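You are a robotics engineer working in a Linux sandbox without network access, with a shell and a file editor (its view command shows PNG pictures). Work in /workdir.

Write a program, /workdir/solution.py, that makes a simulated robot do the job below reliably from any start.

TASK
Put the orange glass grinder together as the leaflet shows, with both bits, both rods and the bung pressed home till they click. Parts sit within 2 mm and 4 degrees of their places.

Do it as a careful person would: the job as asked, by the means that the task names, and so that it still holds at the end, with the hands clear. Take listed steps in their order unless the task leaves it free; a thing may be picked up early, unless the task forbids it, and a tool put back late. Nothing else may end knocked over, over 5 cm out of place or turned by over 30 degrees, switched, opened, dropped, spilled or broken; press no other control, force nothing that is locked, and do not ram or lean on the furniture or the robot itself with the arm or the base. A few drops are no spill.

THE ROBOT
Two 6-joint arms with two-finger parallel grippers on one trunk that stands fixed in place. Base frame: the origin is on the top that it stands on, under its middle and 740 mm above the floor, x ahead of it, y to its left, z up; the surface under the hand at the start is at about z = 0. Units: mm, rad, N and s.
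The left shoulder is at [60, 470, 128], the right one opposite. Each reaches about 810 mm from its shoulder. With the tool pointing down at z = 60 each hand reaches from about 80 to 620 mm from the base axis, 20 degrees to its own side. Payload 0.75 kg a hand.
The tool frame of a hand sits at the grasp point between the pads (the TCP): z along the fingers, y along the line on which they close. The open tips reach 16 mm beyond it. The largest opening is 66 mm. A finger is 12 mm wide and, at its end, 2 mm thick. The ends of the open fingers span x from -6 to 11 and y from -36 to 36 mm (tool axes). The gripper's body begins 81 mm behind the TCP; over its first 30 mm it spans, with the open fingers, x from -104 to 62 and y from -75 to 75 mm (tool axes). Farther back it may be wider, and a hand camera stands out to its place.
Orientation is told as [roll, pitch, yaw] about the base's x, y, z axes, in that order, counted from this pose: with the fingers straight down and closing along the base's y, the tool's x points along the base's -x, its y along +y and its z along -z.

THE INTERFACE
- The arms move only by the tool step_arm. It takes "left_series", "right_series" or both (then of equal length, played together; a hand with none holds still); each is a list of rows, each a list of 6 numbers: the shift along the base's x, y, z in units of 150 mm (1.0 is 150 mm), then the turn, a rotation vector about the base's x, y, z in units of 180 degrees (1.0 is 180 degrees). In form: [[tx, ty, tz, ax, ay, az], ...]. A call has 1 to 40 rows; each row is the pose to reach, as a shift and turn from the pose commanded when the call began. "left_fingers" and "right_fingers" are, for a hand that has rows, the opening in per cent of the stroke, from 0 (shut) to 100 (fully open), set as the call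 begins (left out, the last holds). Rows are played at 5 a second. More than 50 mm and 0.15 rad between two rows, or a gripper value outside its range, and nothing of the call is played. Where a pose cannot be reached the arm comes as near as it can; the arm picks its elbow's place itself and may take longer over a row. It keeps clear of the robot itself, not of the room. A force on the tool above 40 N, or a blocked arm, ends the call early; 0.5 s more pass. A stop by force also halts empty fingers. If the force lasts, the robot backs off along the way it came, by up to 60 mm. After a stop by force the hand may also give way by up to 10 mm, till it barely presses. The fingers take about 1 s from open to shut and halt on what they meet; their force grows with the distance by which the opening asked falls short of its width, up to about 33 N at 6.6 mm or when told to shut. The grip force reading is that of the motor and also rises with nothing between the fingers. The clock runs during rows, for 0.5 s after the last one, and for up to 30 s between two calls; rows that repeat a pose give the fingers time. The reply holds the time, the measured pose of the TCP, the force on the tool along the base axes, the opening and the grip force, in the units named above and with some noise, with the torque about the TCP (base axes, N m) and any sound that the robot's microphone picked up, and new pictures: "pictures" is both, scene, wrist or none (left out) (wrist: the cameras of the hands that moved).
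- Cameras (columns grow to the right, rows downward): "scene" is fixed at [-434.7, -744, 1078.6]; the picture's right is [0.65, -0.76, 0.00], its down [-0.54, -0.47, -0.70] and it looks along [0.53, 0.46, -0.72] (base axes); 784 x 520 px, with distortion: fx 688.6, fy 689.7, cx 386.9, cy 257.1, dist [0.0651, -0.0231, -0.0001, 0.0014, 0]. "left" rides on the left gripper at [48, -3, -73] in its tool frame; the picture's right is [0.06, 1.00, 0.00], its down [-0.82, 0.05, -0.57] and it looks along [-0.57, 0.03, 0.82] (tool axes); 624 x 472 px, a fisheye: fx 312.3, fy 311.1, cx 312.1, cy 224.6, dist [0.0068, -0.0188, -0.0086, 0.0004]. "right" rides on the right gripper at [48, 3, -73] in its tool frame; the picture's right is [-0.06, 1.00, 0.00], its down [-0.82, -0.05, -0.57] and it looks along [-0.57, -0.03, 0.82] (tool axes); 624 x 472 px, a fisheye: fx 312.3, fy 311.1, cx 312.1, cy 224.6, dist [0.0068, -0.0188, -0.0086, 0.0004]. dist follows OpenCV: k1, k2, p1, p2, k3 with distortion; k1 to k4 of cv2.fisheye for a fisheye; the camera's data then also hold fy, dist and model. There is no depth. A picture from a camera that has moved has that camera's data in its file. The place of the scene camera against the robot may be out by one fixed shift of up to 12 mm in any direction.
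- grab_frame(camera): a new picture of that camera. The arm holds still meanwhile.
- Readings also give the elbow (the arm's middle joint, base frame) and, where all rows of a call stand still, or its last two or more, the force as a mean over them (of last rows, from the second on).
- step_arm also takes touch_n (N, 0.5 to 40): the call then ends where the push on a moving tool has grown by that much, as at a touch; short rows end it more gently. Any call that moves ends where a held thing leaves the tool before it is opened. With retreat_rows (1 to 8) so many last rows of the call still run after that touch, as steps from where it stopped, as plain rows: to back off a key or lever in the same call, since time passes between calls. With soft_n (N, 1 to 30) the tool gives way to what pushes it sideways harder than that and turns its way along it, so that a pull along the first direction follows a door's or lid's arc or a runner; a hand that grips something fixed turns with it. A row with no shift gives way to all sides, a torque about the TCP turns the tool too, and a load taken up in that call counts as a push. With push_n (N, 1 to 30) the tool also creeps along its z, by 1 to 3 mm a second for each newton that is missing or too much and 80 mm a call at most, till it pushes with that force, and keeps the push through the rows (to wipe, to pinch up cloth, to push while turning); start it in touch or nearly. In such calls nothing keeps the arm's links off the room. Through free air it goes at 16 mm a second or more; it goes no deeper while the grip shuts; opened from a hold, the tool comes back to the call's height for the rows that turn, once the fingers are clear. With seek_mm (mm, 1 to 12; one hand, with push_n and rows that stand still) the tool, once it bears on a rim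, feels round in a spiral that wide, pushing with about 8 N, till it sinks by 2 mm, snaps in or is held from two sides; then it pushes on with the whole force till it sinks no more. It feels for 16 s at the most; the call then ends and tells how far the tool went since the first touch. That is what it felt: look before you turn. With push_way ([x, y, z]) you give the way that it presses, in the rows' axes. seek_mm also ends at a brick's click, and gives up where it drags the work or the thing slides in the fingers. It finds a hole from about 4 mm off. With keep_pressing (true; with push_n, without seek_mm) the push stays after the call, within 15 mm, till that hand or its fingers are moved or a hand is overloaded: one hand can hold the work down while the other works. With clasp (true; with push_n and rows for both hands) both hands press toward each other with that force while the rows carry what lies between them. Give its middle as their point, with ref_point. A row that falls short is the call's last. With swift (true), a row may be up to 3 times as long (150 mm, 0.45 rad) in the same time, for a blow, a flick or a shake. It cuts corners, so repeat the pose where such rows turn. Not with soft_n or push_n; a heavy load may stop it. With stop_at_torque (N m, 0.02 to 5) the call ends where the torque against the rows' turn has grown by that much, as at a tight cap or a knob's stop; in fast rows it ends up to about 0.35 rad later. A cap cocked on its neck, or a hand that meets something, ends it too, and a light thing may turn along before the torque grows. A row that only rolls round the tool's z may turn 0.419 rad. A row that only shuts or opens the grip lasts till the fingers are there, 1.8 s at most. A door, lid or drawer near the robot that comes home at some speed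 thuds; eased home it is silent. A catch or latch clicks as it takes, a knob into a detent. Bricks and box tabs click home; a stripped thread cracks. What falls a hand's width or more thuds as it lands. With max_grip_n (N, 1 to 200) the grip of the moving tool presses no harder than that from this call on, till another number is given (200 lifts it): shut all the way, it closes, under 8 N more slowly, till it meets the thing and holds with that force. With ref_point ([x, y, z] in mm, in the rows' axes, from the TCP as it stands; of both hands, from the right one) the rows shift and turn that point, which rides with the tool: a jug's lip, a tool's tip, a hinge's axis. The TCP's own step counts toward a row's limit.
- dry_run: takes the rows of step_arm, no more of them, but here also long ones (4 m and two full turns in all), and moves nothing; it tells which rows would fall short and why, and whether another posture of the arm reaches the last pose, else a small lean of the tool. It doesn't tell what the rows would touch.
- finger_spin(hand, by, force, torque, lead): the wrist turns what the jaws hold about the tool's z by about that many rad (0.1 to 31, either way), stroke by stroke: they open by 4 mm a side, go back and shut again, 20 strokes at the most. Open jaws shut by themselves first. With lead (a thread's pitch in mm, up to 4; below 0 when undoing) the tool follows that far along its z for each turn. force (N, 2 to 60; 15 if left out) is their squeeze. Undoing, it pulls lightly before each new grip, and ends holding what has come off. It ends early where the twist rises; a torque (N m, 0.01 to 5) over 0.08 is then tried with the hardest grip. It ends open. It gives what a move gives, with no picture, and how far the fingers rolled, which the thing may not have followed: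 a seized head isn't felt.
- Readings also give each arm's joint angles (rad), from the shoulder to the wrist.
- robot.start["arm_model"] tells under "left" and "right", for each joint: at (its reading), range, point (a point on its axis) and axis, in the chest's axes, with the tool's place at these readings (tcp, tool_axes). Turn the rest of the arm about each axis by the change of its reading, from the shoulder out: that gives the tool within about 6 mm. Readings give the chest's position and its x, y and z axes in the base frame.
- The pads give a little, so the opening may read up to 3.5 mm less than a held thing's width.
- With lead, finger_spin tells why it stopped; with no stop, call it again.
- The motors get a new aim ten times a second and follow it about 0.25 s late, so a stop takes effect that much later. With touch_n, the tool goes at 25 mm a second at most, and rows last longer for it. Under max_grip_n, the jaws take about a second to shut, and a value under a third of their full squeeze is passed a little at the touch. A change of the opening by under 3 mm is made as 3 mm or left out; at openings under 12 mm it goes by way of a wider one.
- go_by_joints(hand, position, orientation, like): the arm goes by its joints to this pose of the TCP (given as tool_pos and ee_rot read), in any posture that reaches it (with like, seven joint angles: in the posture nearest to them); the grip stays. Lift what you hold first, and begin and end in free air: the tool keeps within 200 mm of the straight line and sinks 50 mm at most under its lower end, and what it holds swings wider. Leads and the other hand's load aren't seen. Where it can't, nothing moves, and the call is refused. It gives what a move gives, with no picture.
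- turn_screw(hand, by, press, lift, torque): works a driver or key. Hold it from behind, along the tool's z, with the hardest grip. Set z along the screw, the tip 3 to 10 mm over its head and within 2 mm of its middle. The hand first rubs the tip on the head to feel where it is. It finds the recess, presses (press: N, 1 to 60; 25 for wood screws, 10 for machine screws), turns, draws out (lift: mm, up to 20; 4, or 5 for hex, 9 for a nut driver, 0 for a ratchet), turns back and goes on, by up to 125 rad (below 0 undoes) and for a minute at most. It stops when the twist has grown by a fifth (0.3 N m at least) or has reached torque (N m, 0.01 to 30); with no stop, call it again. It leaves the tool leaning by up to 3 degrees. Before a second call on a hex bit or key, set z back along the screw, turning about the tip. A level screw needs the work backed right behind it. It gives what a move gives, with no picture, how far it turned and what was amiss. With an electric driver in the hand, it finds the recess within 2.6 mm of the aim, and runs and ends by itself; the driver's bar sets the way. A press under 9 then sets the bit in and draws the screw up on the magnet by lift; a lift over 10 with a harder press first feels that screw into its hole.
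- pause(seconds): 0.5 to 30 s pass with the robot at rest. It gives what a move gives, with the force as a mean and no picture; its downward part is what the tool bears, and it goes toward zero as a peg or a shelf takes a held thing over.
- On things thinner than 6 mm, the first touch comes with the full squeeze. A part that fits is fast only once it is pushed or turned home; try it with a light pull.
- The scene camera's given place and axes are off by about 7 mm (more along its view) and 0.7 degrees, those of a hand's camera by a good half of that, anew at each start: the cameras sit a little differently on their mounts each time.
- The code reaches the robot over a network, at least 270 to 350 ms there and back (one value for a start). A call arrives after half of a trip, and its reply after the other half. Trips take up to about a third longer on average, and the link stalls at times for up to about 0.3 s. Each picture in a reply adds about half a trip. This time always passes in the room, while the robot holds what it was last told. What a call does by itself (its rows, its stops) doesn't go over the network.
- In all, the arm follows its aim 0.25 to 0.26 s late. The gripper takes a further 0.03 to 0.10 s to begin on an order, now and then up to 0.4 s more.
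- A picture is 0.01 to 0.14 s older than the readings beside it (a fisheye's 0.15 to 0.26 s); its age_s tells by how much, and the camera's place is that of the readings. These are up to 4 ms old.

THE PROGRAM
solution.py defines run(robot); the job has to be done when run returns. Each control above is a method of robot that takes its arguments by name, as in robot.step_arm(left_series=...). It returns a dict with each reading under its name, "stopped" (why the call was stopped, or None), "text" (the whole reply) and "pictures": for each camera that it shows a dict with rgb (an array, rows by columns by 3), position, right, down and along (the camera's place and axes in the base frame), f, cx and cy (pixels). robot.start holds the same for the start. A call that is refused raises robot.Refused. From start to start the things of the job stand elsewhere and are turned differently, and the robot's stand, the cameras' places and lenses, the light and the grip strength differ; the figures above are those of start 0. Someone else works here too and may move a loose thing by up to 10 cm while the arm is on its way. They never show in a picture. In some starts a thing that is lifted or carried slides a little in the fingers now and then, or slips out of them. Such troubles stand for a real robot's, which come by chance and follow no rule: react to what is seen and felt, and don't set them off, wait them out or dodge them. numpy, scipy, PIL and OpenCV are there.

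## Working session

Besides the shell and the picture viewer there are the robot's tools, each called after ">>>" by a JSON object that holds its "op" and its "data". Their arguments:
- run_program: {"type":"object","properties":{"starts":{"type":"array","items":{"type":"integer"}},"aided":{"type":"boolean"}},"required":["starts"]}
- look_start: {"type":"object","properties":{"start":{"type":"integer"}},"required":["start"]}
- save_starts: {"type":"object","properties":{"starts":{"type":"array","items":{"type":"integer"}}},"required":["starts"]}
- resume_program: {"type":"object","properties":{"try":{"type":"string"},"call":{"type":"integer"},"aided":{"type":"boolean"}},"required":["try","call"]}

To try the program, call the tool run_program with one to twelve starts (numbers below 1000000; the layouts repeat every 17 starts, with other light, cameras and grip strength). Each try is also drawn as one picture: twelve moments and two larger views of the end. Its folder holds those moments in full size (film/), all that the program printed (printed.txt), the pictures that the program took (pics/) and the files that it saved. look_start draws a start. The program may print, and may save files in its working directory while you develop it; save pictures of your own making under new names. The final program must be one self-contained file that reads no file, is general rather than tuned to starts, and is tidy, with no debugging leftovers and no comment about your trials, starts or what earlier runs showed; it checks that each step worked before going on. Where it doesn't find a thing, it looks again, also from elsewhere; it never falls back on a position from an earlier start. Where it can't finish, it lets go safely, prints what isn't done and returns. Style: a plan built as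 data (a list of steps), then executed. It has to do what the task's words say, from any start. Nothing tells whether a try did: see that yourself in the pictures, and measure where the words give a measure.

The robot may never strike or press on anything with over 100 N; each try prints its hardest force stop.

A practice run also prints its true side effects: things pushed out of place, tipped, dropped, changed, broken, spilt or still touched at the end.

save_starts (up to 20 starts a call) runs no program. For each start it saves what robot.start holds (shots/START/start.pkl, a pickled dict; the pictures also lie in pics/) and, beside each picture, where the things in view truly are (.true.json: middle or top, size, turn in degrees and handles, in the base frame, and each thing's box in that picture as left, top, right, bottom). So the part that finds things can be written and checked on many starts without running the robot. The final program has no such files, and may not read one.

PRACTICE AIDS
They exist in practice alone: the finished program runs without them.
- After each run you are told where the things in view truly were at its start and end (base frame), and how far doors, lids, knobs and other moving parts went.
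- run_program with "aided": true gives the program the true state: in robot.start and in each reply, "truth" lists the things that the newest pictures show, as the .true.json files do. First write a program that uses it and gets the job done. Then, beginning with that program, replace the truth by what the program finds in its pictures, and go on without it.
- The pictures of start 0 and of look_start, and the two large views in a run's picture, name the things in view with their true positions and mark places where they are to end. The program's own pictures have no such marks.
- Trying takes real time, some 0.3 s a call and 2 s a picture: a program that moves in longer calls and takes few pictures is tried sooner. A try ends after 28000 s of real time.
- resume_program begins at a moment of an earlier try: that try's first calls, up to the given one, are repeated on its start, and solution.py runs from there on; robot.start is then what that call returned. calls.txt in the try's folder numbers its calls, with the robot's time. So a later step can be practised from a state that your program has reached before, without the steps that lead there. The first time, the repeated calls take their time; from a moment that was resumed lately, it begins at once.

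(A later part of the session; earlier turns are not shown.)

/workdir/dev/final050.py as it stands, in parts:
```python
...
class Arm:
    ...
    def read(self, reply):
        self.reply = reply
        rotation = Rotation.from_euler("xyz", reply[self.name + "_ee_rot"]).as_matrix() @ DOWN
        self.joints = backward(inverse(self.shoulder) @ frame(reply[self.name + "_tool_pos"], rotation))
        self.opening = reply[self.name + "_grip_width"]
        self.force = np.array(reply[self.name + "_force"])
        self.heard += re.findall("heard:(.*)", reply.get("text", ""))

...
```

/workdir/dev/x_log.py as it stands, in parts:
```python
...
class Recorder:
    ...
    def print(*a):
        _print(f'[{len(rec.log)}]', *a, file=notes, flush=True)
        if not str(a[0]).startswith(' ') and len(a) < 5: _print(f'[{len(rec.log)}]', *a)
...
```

>>> {"op": "run_program", "data": {"starts": [324,325,326,327,328,329,330,331,332,333,334,335], "aided": false}}

```text
start 324: the program ran to its end; ended at 1319 s after 733 calls; force stops 0; side effects: none; picture: runs/050_start324/film.png
truly, at the start (base frame, mm): grinder motor base middle [244.0, -48.0, 63.0], turned -155.0 degrees; grinder water pan middle [117.0, 228.0, 13.0], turned -27.0 degrees; grinder work grid middle [111.0, -276.0, 12.0], turned 76.0 degrees; wick sponge middle [277.0, -201.0, 23.0], turned 143.0 degrees; splash shield middle [352.0, 343.0, 69.0], turned -71.0 degrees; large grinding bit middle [274.0, -390.0, 11.0], turned -95.0 degrees; small grinding bit middle [387.0, -225.0, 15.0], turned -29.0 degrees; filler bung middle [397.0, -46.0, 10.0], turned 143.0 degrees; shield rod middle [391.0, 229.0, 42.0], turned -71.0 degrees; shield rod middle [407.0, 182.0, 42.0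], turned -71.0 degrees; draining stand middle [378.0, 267.0, 16.0], turned -71.0 degrees; grinder leaflet middle [569.0, -228.0, 133.0], turned -78.0 degrees
truly, at the end (base frame, mm): grinder motor base middle [244.0, -48.0, 63.0], turned -155.0 degrees; grinder water pan middle [238.0, -34.0, 85.0], turned -156.0 degrees; grinder work grid middle [238.0, -34.0, 103.0], turned -156.0 degrees; wick sponge middle [254.0, -68.0, 99.0], turned -156.0 degrees; splash shield middle [277.0, -119.0, 133.0], turned -155.0 degrees; large grinding bit middle [246.0, -52.0, 105.0], turned 1.0 degrees; small grinding bit middle [246.0, -52.0, 131.0], turned 47.0 degrees; filler bung middle [189.0, -12.0, 101.0], turned 126.0 degrees; shield rod middle [331.0, -94.0, 96.0], turned -156.0 degrees; shield rod middle [222.0, -144.0, 96.0], turned -128.0 degrees; draining stand middle [376.0, 270.0, 16.0], turned -71.0 degrees; grinder leaflet middle [569.0, -228.0, 133.0], turned -78.0 degrees
the grinder is put together

start 325: the program ran to its end; ended at 1230 s after 685 calls; force stops 0; side effects: none; picture: runs/050_start325/film.png
truly, at the start (base frame, mm): grinder motor base middle [194.0, -38.0, 63.0], turned -91.0 degrees; grinder water pan middle [144.0, 277.0, 13.0], turned -91.0 degrees; grinder work grid middle [139.0, -283.0, 12.0], turned -20.0 degrees; wick sponge middle [283.0, -161.0, 23.0], turned -172.0 degrees; splash shield middle [343.0, 319.0, 69.0], turned -84.0 degrees; large grinding bit middle [381.0, -130.0, 11.0], turned -25.0 degrees; small grinding bit middle [313.0, -421.0, 15.0], turned 36.0 degrees; filler bung middle [99.0, 83.0, 10.0], turned 7.0 degrees; shield rod middle [356.0, 200.0, 42.0], turned -84.0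 degrees; shield rod middle [361.0, 150.0, 42.0], turned -84.0 degrees; draining stand middle [352.0, 239.0, 16.0], turned -84.0 degrees; grinder leaflet middle [550.0, -119.0, 133.0], turned -93.0 degrees
truly, at the end (base frame, mm): grinder motor base middle [194.0, -38.0, 63.0], turned -91.0 degrees; grinder water pan middle [179.0, -37.0, 85.0], turned -91.0 degrees; grinder work grid middle [179.0, -37.0, 103.0], turned -91.0 degrees; wick sponge middle [216.0, -38.0, 99.0], turned -91.0 degrees; splash shield middle [272.0, -38.0, 133.0], turned -91.0 degrees; large grinding bit middle [199.0, -38.0, 105.0], turned -70.0 degrees; small grinding bit middle [199.0, -38.0, 131.0], turned 30.0 degrees; filler bung middle [138.0, -73.0, 101.0], turned -28.0 degrees; shield rod middle [273.0, 21.0, 96.0], turned -139.0 degrees; shield rod middle [271.0, -99.0, 96.0], turned -167.0 degrees; draining stand middle [350.0, 243.0, 16.0], turned -84.0 degrees
pan: lost sight of it on the way down
the grinder is put together

start 326: the program ran to its end; ended at 1394 s after 791 calls; force stops 0; side effects: none; picture: runs/050_start326/film.png
truly, at the start (base frame, mm): grinder motor base middle [171.0, -5.0, 63.0], turned 173.0 degrees; grinder water pan middle [208.0, 193.0, 13.0], turned 90.0 degrees; grinder work grid middle [258.0, -251.0, 12.0], turned -114.0 degrees; wick sponge middle [63.0, -240.0, 23.0], turned -165.0 degrees; splash shield middle [390.0, 317.0, 69.0], turned -91.0 degrees; large grinding bit middle [206.0, -418.0, 11.0], turned 91.0 degrees; small grinding bit middle [135.0, -176.0, 15.0], turned 34.0 degrees; filler bung middle [436.0, 185.0, 11.0], turned 87.0 degrees; shield rod middle [389.0, 197.0, 42.0],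 turned -91.0 degrees; shield rod middle [389.0, 147.0, 42.0], turned -91.0 degrees; draining stand middle [389.0, 237.0, 16.0], turned -91.0 degrees; grinder leaflet middle [519.0, -232.0, 133.0], turned -91.0 degrees
truly, at the end (base frame, mm): grinder motor base middle [171.0, -5.0, 63.0], turned 173.0 degrees; grinder water pan middle [173.0, 9.0, 85.0], turned 172.0 degrees; grinder work grid middle [173.0, 10.0, 103.0], turned 172.0 degrees; wick sponge middle [168.0, -27.0, 99.0], turned 172.0 degrees; splash shield middle [162.0, -82.0, 133.0], turned 173.0 degrees; large grinding bit middle [171.0, -10.0, 105.0], turned 152.0 degrees; small grinding bit middle [171.0, -10.0, 131.0], turned 27.0 degrees; filler bung middle [143.0, 54.0, 101.0], turned -147.0 degrees; shield rod middle [221.0, -90.0, 96.0], turned -158.0 degrees; shield rod middle [102.0, -75.0, 96.0], turned 155.0 degrees; draining stand middle [384.0, 239.0, 16.0], turned -91.0 degrees; grinder leaflet middle [519.0, -232.0, 133.0], turned -91.0 degrees
pan: lost sight of it on the way down
bung: it didn't click
the grinder is put together

start 327: the program ran to its end; ended at 1277 s after 744 calls; force stops 0; side effects: none; picture: runs/050_start327/film.png
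truly, at the start (base frame, mm): grinder motor base middle [315.0, -50.0, 63.0], turned -90.0 degrees; grinder water pan middle [148.0, 245.0, 13.0], turned 124.0 degrees; grinder work grid middle [56.0, -153.0, 12.0], turned 39.0 degrees; wick sponge middle [305.0, -191.0, 23.0], turned -154.0 degrees; splash shield middle [499.0, 311.0, 69.0], turned -75.0 degrees; large grinding bit middle [437.0, -308.0, 11.0], turned 71.0 degrees; small grinding bit middle [234.0, -249.0, 15.0], turned -123.0 degrees; filler bung middle [229.0, 74.0, 10.0], turned -65.0 degrees; shield rod middle [529.0, 195.0, 42.0], turned -75.0 degrees; shield rod middle [541.0, 146.0, 42.0], turned -75.0 degrees; draining stand middle [519.0, 233.0, 16.0], turned -75.0 degrees; grinder leaflet middle [597.0, -214.0, 133.0], turned -93.0 degrees
truly, at the end (base frame, mm): grinder motor base middle [315.0, -50.0, 63.0], turned -90.0 degrees; grinder water pan middle [300.0, -51.0, 85.0], turned -90.0 degrees; grinder work grid middle [300.0, -50.0, 103.0], turned -90.0 degrees; wick sponge middle [338.0, -51.0, 99.0], turned 90.0 degrees; splash shield middle [393.0, -51.0, 133.0], turned -90.0 degrees; large grinding bit middle [320.0, -50.0, 105.0], turned 23.0 degrees; small grinding bit middle [320.0, -50.0, 131.0], turned 178.0 degrees; filler bung middle [260.0, -86.0, 101.0], turned -49.0 degrees; shield rod middle [393.0, 10.0, 96.0], turned -149.0 degrees; shield rod middle [393.0, -110.0, 96.0], turned -166.0 degrees
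the grinder is put together

start 328: the program ran to its end; ended at 1142 s after 627 calls; force stops 0; side effects: none; picture: runs/050_start328/film.png
truly, at the start (base frame, mm): grinder motor base middle [191.0, -59.0, 63.0], turned -79.0 degrees; grinder water pan middle [137.0, 271.0, 13.0], turned -174.0 degrees; grinder work grid middle [199.0, -271.0, 12.0], turned -76.0 degrees; wick sponge middle [350.0, -232.0, 23.0], turned 84.0 degrees; splash shield middle [381.0, 346.0, 69.0], turned -109.0 degrees; large grinding bit middle [174.0, -392.0, 11.0], turned -74.0 degrees; small grinding bit middle [321.0, -285.0, 15.0], turned 98.0 degrees; filler bung middle [123.0, 90.0, 10.0], turned -45.0 degrees; shield rod middle [341.0, 233.0, 42.0], turned -109.0 degrees; shield rod middle [324.0, 185.0, 42.0], turned -109.0 degrees; draining stand middle [354.0, 270.0, 16.0], turned -109.0 degrees; grinder leaflet middle [517.0, -269.0, 133.0], turned -97.0 degrees
truly, at the end (base frame, mm): grinder motor base middle [191.0, -59.0, 63.0], turned -79.0 degrees; grinder water pan middle [177.0, -61.0, 85.0], turned -80.0 degrees; grinder work grid middle [177.0, -61.0, 103.0], turned -79.0 degrees; wick sponge middle [214.0, -54.0, 99.0], turned -79.0 degrees; splash shield middle [268.0, -44.0, 133.0], turned -79.0 degrees; large grinding bit middle [196.0, -58.0, 105.0], turned 122.0 degrees; small grinding bit middle [196.0, -58.0, 131.0], turned 86.0 degrees; filler bung middle [144.0, -104.0, 101.0], turned -11.0 degrees; shield rod middle [257.0, 15.0, 96.0], turned -155.0 degrees; shield rod middle [279.0, -103.0, 96.0], turned 178.0 degrees; draining stand middle [351.0, 272.0, 16.0], turned -110.0 degrees; grinder leaflet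 middle [517.0, -269.0, 133.0], turned -97.0 degrees
the grinder is put together

start 329: the program ran to its end; ended at 1258 s after 712 calls; force stops 0; side effects: none; picture: runs/050_start329/film.png
truly, at the start (base frame, mm): grinder motor base middle [252.0, -98.0, 63.0], turned -6.0 degrees; grinder water pan middle [157.0, 198.0, 13.0], turned -95.0 degrees; grinder work grid middle [323.0, -408.0, 12.0], turned -128.0 degrees; wick sponge middle [382.0, -87.0, 23.0], turned -9.0 degrees; splash shield middle [319.0, 344.0, 69.0], turned -88.0 degrees; large grinding bit middle [151.0, -267.0, 11.0], turned 116.0 degrees; small grinding bit middle [395.0, -205.0, 15.0], turned -44.0 degrees; filler bung middle [401.0, -34.0, 10.0], turned 38.0 degrees; shield rod middle [324.0, 224.0, 42.0], turned -88.0 degrees; shield rod middle [326.0, 174.0, 42.0], turned -88.0 degrees; grinder leaflet middle [565.0, -228.0, 133.0], turned -101.0 degrees; draining stand middle [322.0, 264.0, 16.0], turned -88.0 degrees
truly, at the end (base frame, mm): grinder motor base middle [252.0, -98.0, 63.0], turned -6.0 degrees; grinder water pan middle [250.0, -113.0, 85.0], turned -6.0 degrees; grinder work grid middle [250.0, -113.0, 103.0], turned -6.0 degrees; wick sponge middle [254.0, -76.0, 99.0], turned 174.0 degrees; splash shield middle [260.0, -21.0, 133.0], turned -6.0 degrees; large grinding bit middle [252.0, -93.0, 105.0], turned 76.0 degrees; small grinding bit middle [252.0, -93.0, 131.0], turned -28.0 degrees; filler bung middle [282.0, -157.0, 101.0], turned 31.0 degrees; shield rod middle [200.0, -15.0, 96.0], turned -171.0 degrees; shield rod middle [319.0, -27.0, 96.0], turned -79.0 degrees; draining stand middle [319.0, 267.0,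 16.0], turned -88.0 degrees; grinder leaflet middle [565.0, -228.0, 133.0], turned -101.0 degrees
the grinder is put together

start 330: the program ran to its end; ended at 1231 s after 695 calls; force stops 0; side effects: none; picture: runs/050_start330/film.png
truly, at the start (base frame, mm): grinder motor base middle [291.0, -43.0, 63.0], turned -95.0 degrees; grinder water pan middle [170.0, 274.0, 13.0], turned -129.0 degrees; grinder work grid middle [199.0, -241.0, 12.0], turned -43.0 degrees; wick sponge middle [263.0, -438.0, 23.0], turned -38.0 degrees; splash shield middle [432.0, 329.0, 69.0], turned -81.0 degrees; large grinding bit middle [484.0, -53.0, 11.0], turned 174.0 degrees; small grinding bit middle [218.0, -418.0, 15.0], turned -119.0 degrees; filler bung middle [458.0, 41.0, 10.0], turned 0.0 degrees; shield rod middle [450.0, 210.0, 42.0], turned -81.0 degrees; shield rod middle [457.0, 161.0, 42.0], turned -81.0 degrees; draining stand middle [444.0, 250.0, 16.0], turned -81.0 degrees; grinder leaflet middle [611.0, -89.0, 133.0], turned -90.0 degrees
truly, at the end (base frame, mm): grinder motor base middle [291.0, -43.0, 63.0], turned -95.0 degrees; grinder water pan middle [277.0, -41.0, 85.0], turned -95.0 degrees; grinder work grid middle [277.0, -41.0, 103.0], turned -95.0 degrees; wick sponge middle [315.0, -43.0, 99.0], turned 85.0 degrees; splash shield middle [370.0, -49.0, 133.0], turned -95.0 degrees; large grinding bit middle [296.0, -43.0, 105.0], turned 109.0 degrees; small grinding bit middle [296.0, -43.0, 131.0], turned 32.0 degrees; filler bung middle [234.0, -73.0, 101.0], turned -11.0 degrees; shield rod middle [374.0, 11.0, 96.0], turned -140.0 degrees; shield rod middle [365.0, -109.0, 96.0], turned 175.0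 degrees; draining stand middle [441.0, 253.0, 16.0], turned -82.0 degrees
the grinder is put together

start 331: the program ran to its end; ended at 1273 s after 750 calls; force stops 0; side effects: none; picture: runs/050_start331/film.png
truly, at the start (base frame, mm): grinder motor base middle [398.0, 32.0, 63.0], turned 98.0 degrees; grinder water pan middle [126.0, 191.0, 13.0], turned -42.0 degrees; grinder work grid middle [247.0, -233.0, 12.0], turned 176.0 degrees; wick sponge middle [408.0, -338.0, 23.0], turned -93.0 degrees; splash shield middle [451.0, 451.0, 69.0], turned -86.0 degrees; large grinding bit middle [158.0, -92.0, 11.0], turned -19.0 degrees; small grinding bit middle [264.0, -84.0, 15.0], turned 25.0 degrees; filler bung middle [262.0, 1.0, 10.0], turned -127.0 degrees; shield rod middle [459.0, 332.0, 42.0], turned -86.0 degrees; shield rod middle [463.0, 282.0, 42.0], turned -86.0 degrees; draining stand middle [457.0, 372.0, 16.0], turned -86.0 degrees; grinder leaflet middle [652.0, 22.0, 133.0], turned -87.0 degrees
truly, at the end (base frame, mm): grinder motor base middle [398.0, 32.0, 63.0], turned 98.0 degrees; grinder water pan middle [413.0, 34.0, 85.0], turned 98.0 degrees; grinder work grid middle [412.0, 35.0, 103.0], turned 98.0 degrees; wick sponge middle [376.0, 30.0, 99.0], turned -82.0 degrees; splash shield middle [321.0, 22.0, 133.0], turned -82.0 degrees; large grinding bit middle [393.0, 32.0, 105.0], turned 74.0 degrees; small grinding bit middle [393.0, 32.0, 131.0], turned 88.0 degrees; filler bung middle [447.0, 76.0, 101.0], turned -132.0 degrees; shield rod middle [329.0, -38.0, 96.0], turned -160.0 degrees; shield rod middle [312.0, 81.0, 96.0], turned -132.0 degrees; draining stand middle [452.0,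 373.0, 16.0], turned -87.0 degrees
the grinder is put together

start 332: the program ran to its end; ended at 1501 s after 879 calls; force stops 0; side effects: none; picture: runs/050_start332/film.png
truly, at the start (base frame, mm): grinder motor base middle [343.0, -50.0, 63.0], turned -83.0 degrees; grinder water pan middle [229.0, 180.0, 13.0], turned -39.0 degrees; grinder work grid middle [281.0, -254.0, 12.0], turned -76.0 degrees; wick sponge middle [472.0, -182.0, 23.0], turned 41.0 degrees; splash shield middle [432.0, 352.0, 69.0], turned -92.0 degrees; large grinding bit middle [226.0, -361.0, 11.0], turned -9.0 degrees; small grinding bit middle [119.0, -243.0, 15.0], turned -85.0 degrees; filler bung middle [368.0, 389.0, 10.0], turned -51.0 degrees; shield rod middle [428.0, 232.0, 42.0], turned -92.0 degrees; shield rod middle [426.0, 182.0, 42.0], turned -92.0 degrees; draining stand middle [429.0, 272.0, 16.0], turned -92.0 degrees; grinder leaflet middle [654.0, -215.0, 133.0], turned -90.0 degrees
truly, at the end (base frame, mm): grinder motor base middle [343.0, -50.0, 63.0], turned -83.0 degrees; grinder water pan middle [328.0, -51.0, 85.0], turned -83.0 degrees; grinder work grid middle [328.0, -51.0, 103.0], turned -83.0 degrees; wick sponge middle [366.0, -47.0, 99.0], turned -83.0 degrees; splash shield middle [421.0, -41.0, 133.0], turned -83.0 degrees; large grinding bit middle [348.0, -49.0, 105.0], turned 30.0 degrees; small grinding bit middle [348.0, -49.0, 131.0], turned 74.0 degrees; filler bung middle [293.0, -92.0, 101.0], turned -139.0 degrees; shield rod middle [413.0, 19.0, 96.0], turned -143.0 degrees; shield rod middle [427.0, -100.0, 96.0], turned 142.0 degrees; draining stand middle [428.0, 272.0, 16.0], turned -92.0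 degrees
small bit: it didn't click
shield: it doesn't sit right
the grinder is put together

start 333: the program ran to its end; ended at 1521 s after 818 calls; force stops 1, the hardest at 40 N; side effects: none; picture: runs/050_start333/film.png
truly, at the start (base frame, mm): grinder motor base middle [260.0, -42.0, 63.0], turned -20.0 degrees; grinder water pan middle [160.0, 191.0, 13.0], turned 35.0 degrees; grinder work grid middle [214.0, -266.0, 12.0], turned 16.0 degrees; wick sponge middle [70.0, -316.0, 23.0], turned -84.0 degrees; splash shield middle [394.0, 350.0, 69.0], turned -100.0 degrees; large grinding bit middle [304.0, -456.0, 11.0], turned 119.0 degrees; small grinding bit middle [359.0, -269.0, 15.0], turned 83.0 degrees; filler bung middle [469.0, 298.0, 10.0], turned 17.0 degrees; shield rod middle [372.0, 232.0, 42.0], turned -100.0 degrees; shield rod middle [364.0, 182.0, 42.0], turned -100.0 degrees; draining stand middle [380.0, 271.0, 16.0], turned -100.0 degrees; grinder leaflet middle [608.0, -200.0, 133.0], turned -83.0 degrees
truly, at the end (base frame, mm): grinder motor base middle [258.0, -37.0, 63.0], turned -20.0 degrees; grinder water pan middle [254.0, -51.0, 85.0], turned -20.0 degrees; grinder work grid middle [254.0, -52.0, 103.0], turned -20.0 degrees; wick sponge middle [267.0, -16.0, 99.0], turned 160.0 degrees; splash shield middle [285.0, 36.0, 133.0], turned -20.0 degrees; large grinding bit middle [260.0, -32.0, 105.0], turned -131.0 degrees; small grinding bit middle [260.0, -32.0, 131.0], turned 132.0 degrees; filler bung middle [274.0, -102.0, 101.0], turned 129.0 degrees; shield rod middle [229.0, 57.0, 96.0], turned -156.0 degrees; shield rod middle [342.0, 16.0, 96.0], turned -125.0 degrees;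 draining stand middle [377.0, 272.0, 16.0], turned -101.0 degrees
bung: the left arm can't go straight there
the grinder is put together

start 334: the program ran to its end; ended at 1175 s after 663 calls; force stops 0; side effects: none; picture: runs/050_start334/film.png
truly, at the start (base frame, mm): grinder motor base middle [230.0, 59.0, 63.0], turned 155.0 degrees; grinder water pan middle [237.0, 284.0, 13.0], turned -175.0 degrees; grinder work grid middle [80.0, -262.0, 12.0], turned 60.0 degrees; wick sponge middle [484.0, -18.0, 23.0], turned -121.0 degrees; splash shield middle [427.0, 433.0, 69.0], turned -70.0 degrees; large grinding bit middle [407.0, -297.0, 11.0], turned 97.0 degrees; small grinding bit middle [126.0, -129.0, 15.0], turned 147.0 degrees; filler bung middle [407.0, -68.0, 10.0], turned -131.0 degrees; shield rod middle [469.0, 321.0, 42.0], turned -70.0 degrees; shield rod middle [486.0, 274.0, 42.0], turned -70.0 degrees; draining stand middle [455.0, 358.0, 16.0], turned -70.0 degrees; grinder leaflet middle [654.0, -133.0, 133.0], turned -90.0 degrees
truly, at the end (base frame, mm): grinder motor base middle [230.0, 59.0, 63.0], turned 155.0 degrees; grinder water pan middle [235.0, 72.0, 85.0], turned 155.0 degrees; grinder work grid middle [235.0, 72.0, 103.0], turned 155.0 degrees; wick sponge middle [219.0, 38.0, 99.0], turned 155.0 degrees; splash shield middle [196.0, -12.0, 133.0], turned -25.0 degrees; large grinding bit middle [228.0, 54.0, 105.0], turned 119.0 degrees; small grinding bit middle [228.0, 54.0, 131.0], turned 126.0 degrees; filler bung middle [219.0, 124.0, 101.0], turned -119.0 degrees; shield rod middle [251.0, -37.0, 96.0], turned -160.0 degrees; shield rod middle [143.0, 13.0, 96.0], turned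 -146.0 degrees; draining stand middle [452.0, 359.0, 16.0], turned -70.0 degrees
the grinder is put together

start 335: the program ran to its end; ended at 1192 s after 655 calls; force stops 0; side effects: none; picture: runs/050_start335/film.png
truly, at the start (base frame, mm): grinder motor base middle [173.0, 2.0, 63.0], turned -91.0 degrees; grinder water pan middle [88.0, 250.0, 13.0], turned 98.0 degrees; grinder work grid middle [225.0, -198.0, 12.0], turned -45.0 degrees; wick sponge middle [38.0, -117.0, 23.0], turned 122.0 degrees; splash shield middle [339.0, 214.0, 69.0], turned -95.0 degrees; large grinding bit middle [70.0, -274.0, 11.0], turned 7.0 degrees; small grinding bit middle [384.0, -351.0, 15.0], turned -146.0 degrees; filler bung middle [235.0, 355.0, 10.0], turned 10.0 degrees; shield rod middle [329.0, 95.0, 42.0], turned -95.0 degrees; shield rod middle [325.0, 45.0, 42.0], turned -95.0 degrees; draining stand middle [332.0, 135.0, 16.0], turned -95.0 degrees; grinder leaflet middle [537.0, -109.0, 133.0], turned -96.0 degrees
truly, at the end (base frame, mm): grinder motor base middle [173.0, 2.0, 63.0], turned -91.0 degrees; grinder water pan middle [157.0, 3.0, 85.0], turned -91.0 degrees; grinder work grid middle [157.0, 2.0, 103.0], turned -91.0 degrees; wick sponge middle [194.0, 2.0, 99.0], turned -91.0 degrees; splash shield middle [250.0, 1.0, 133.0], turned -91.0 degrees; large grinding bit middle [178.0, 2.0, 105.0], turned -154.0 degrees; small grinding bit middle [178.0, 2.0, 131.0], turned -165.0 degrees; filler bung middle [117.0, -33.0, 101.0], turned -59.0 degrees; shield rod middle [252.0, 60.0, 96.0], turned -95.0 degrees; shield rod middle [249.0, -60.0, 96.0], turned -93.0 degrees
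pan: stopped in row 14 (left hand): the held thing left the tool; the commanded pose is now the measured one
the grinder is put together
```

```bash
cd /workdir/dev; export OMP_NUM_THREADS=1; python - <<'E'
import re
s=open('an_final.py').read()
D='''D={
324:[(244,-48,-155),(238,-34,-156),(238,-34,-156),(254,-68,-156),(277,-119,-155),(246,-52),(246,-52),(189,-12),(331,-94),(222,-144)],
325:[(194,-38,-91),(179,-37,-91),(179,-37,-91),(216,-38,-91),(272,-38,-91),(199,-38),(199,-38),(138,-73),(273,21),(271,-99)],
326:[(171,-5,173),(173,9,172),(173,10,172),(168,-27,172),(162,-82,173),(171,-10),(171,-10),(143,54),(221,-90),(102,-75)],
327:[(315,-50,-90),(300,-51,-90),(300,-50,-90),(338,-51,90),(393,-51,-90),(320,-50),(320,-50),(260,-86),(393,10),(393,-110)],
328:[(191,-59,-79),(177,-61,-80),(177,-61,-79),(214,-54,-79),(268,-44,-79),(196,-58),(196,-58),(144,-104),(257,15),(279,-103)],
329:[(252,-98,-6),(250,-113,-6),(250,-113,-6),(254,-76,174),(260,-21,-6),(252,-93),(252,-93),(282,-157),(200,-15),(319,-27)],
330:[(291,-43,-95),(277,-41,-95),(277,-41,-95),(315,-43,85),(370,-49,-95),(296,-43),(296,-43),(234,-73),(374,11),(365,-109)],
331:[(398,32,98),(413,34,98),(412,35,98),(376,30,-82),(321,22,-82),(393,32),(393,32),(447,76),(329,-38),(312,81)],
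332:[(343,-50,-83),(328,-51,-83),(328,-51,-83),(366,-47,-83),(421,-41,-83),(348,-49),(348,-49),(293,-92),(413,19),(427,-100)],
333:[(258,-37,-20),(254,-51,-20),(254,-52,-20),(267,-16,160),(285,36,-20),(260,-32),(260,-32),(274,-102),(229,57),(342,16)],
334:[(230,59,155),(235,72,155),(235,72,155),(219,38,155),(196,-12,-25),(228,54),(228,54),(219,124),(251,-37),(143,13)],
335:[(173,2,-91),(157,3,-91),(157,2,-91),(194,2,-91),(250,1,-91),(178,2),(178,2),(117,-33),(252,60),(249,-60)]}
'''
open('an_final50.py','w').write(re.sub(r'D=\{.*?\]\}\n',D,s,flags=re.S))
E
python an_final50.py; cmp ../solution.py final050.py && cmp ../solution.py ../runs/050_start330/solution.py && echo same; cat ../runs/050_start333/printed.txt
```

```text
324 -155.4/-155 pan 0.3 grid 0.3 sponge 0.7 shield 0.6 large 0.4 small 0.4 bung 1.0 rod 0.2 rod 0.3 turn [-1, -1, -1, 0]
325 -90.9/-91 pan 0.7 grid 0.7 sponge 0.6 shield 1.1 large 0.0 small 0.0 bung 0.5 rod 0.1 rod 0.1 turn [0, 0, 0, 0]
326 172.8/173 pan 0.9 grid 0.3 sponge 0.7 shield 0.6 large 0.3 small 0.3 bung 0.4 rod 0.1 rod 0.1 turn [-1, -1, -1, 0]
327 -90.0/-90 pan 1.0 grid 0.0 sponge 1.1 shield 1.0 large 0.0 small 0.0 bung 0.0 rod 0.0 rod 0.0 turn [0, 0, 0, 0]
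328 -79.2/-79 pan 0.8 grid 0.8 sponge 0.9 shield 0.3 large 0.2 small 0.2 bung 0.5 rod 0.5 rod 0.2 turn [-1, 0, 0, 0]
329 -5.8/-6 pan 0.2 grid 0.2 sponge 0.2 shield 0.6 large 0.3 small 0.3 bung 0.4 rod 0.5 rod 0.4 turn [0, 0, 0, 0]
330 -94.4/-95 pan 1.0 grid 1.0 sponge 2.0 shield 0.9 large 0.4 small 0.4 bung 1.5 rod 0.3 rod 0.6 turn [0, 0, 0, 0]
331 98.1/98 pan 0.6 grid 0.8 sponge 0.8 shield 0.6 large 0.2 small 0.2 bung 0.3 rod 0.1 rod 0.2 turn [0, 0, 0, 0]
332 -83.2/-83 pan 0.5 grid 0.5 sponge 0.8 shield 0.9 large 0.2 small 0.2 bung 0.5 rod 0.2 rod 0.4 turn [0, 0, 0, 0]
333 -20.2/-20 pan 0.9 grid 1.4 sponge 1.0 shield 0.5 large 0.1 small 0.1 bung 1.5 rod 0.2 rod 0.5 turn [0, 0, 0, 0]
334 155.0/155 pan 1.4 grid 1.4 sponge 1.5 shield 1.1 large 0.2 small 0.2 bung 1.6 rod 0.6 rod 0.4 turn [0, 0, 0, 0]
335 -91.5/-91 pan 1.0 grid 0.9 sponge 1.4 shield 1.2 large 0.2 small 0.2 bung 0.5 rod 0.3 rod 0.2 turn [0, 0, 0, 0]
same
bung: the left arm can't go straight there
the grinder is put together
```

View /workdir/runs/050_start333/film.png

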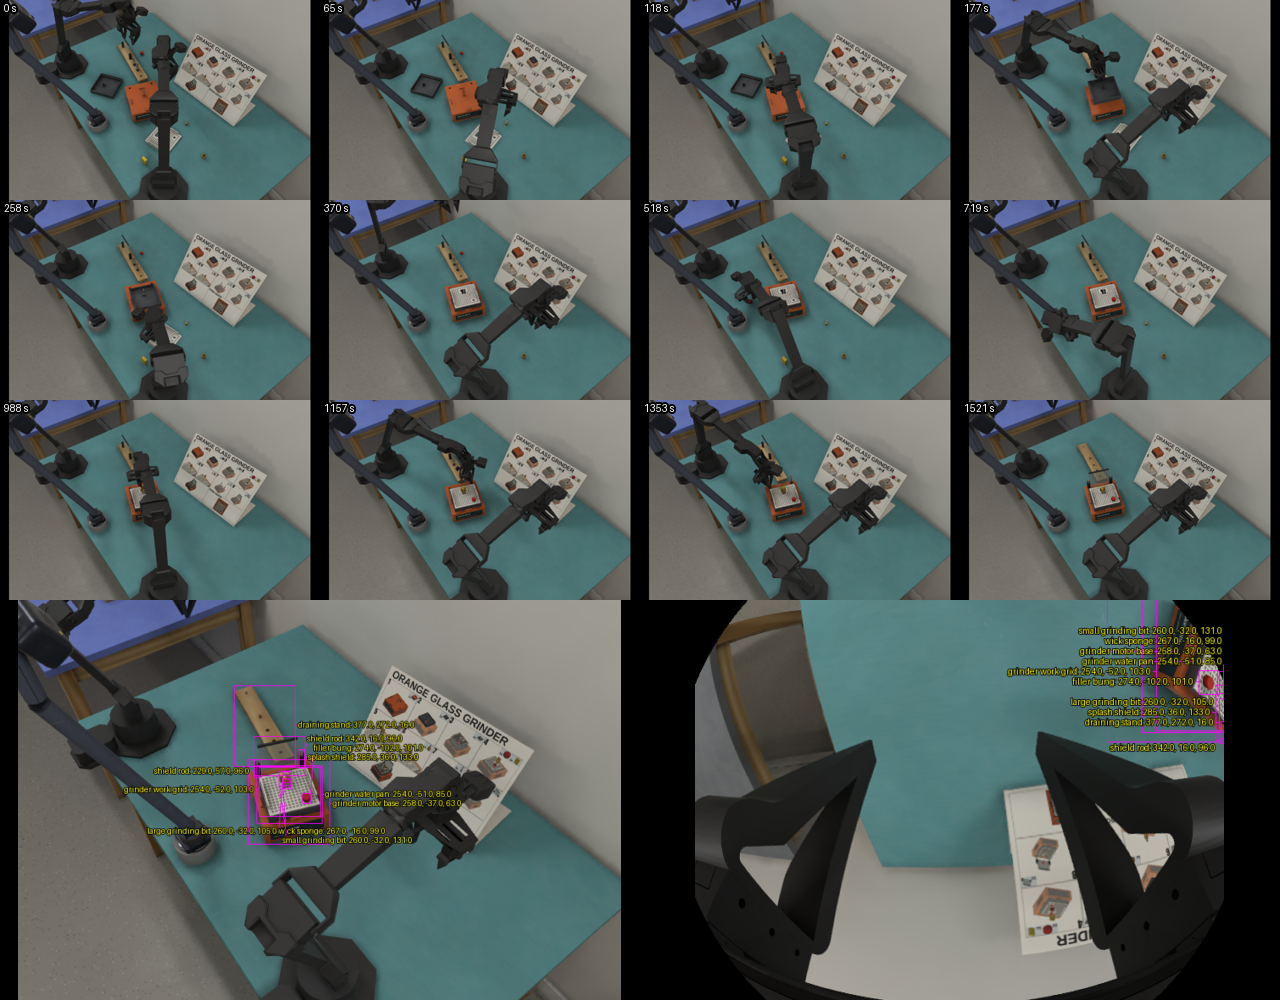

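```bash
cd /workdir; grep -nE "print\(" solution.py; echo ---; grep -niE "#.*(start|trial|debug|run |seed|todo)|truth|aided|open\(|import os|import sys" solution.py; echo ---; python - <<'E'
import ast,re
s=open('/workdir/solution.py').read(); t=ast.parse(s)
names=[n.name for n in ast.walk(t) if isinstance(n,(ast.FunctionDef,ast.ClassDef))]
names+=[x.id for n in t.body if isinstance(n,ast.Assign) for tg in n.targets for x in ast.walk(tg) if isinstance(x,ast.Name)]
print('unused:',[n for n in set(names) if not n.startswith('__') and len(re.findall(r'\b'+n+r'\b',s))<2])
E
tail -32 solution.py; cmp solution.py runs/050_start335/solution.py && echo "same as tried"
```

```text
2217:    print(f"{part.name}: {trouble}")
2307:            print(f"clearing away: {trouble}")
2320:            print(f"looking round: {trouble}")
2349:    print("not done: " + ", ".join(missing) if missing else "the grinder is put together")
---
---
unused: ['run']
                return
        except Trouble as trouble:
            print(f"looking round: {trouble}")


PLAN = [
    (put_in, "pan"),
    (put_in, "grid"),
    (put_in, "bung"),
    (centre, "grid", 0.75),
    (put_in, "sponge"),
    (centre, "grid", 1.3),
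    (put_in, "large bit"),
    (put_in, "small bit"),
    (centre, "grid", 1.0),
    (put_in, "first rod"),
    (put_in, "second rod"),
    (put_in, "shield"),
]


def run(robot):
    rig = Rig(robot)
    look_round(rig)
    for action, name, *details in PLAN:
        part, rig.shunned = PARTS[name], {hand: [] for hand in HANDS}
        if not action(rig, part, *details):
            break
        rig.belief.seat(name, frame(part.seat), part.onto)
    finish(rig)
    missing = [name for name in PARTS if name not in rig.done]
    print("not done: " + ", ".join(missing) if missing else "the grinder is put together")
same as tried
```

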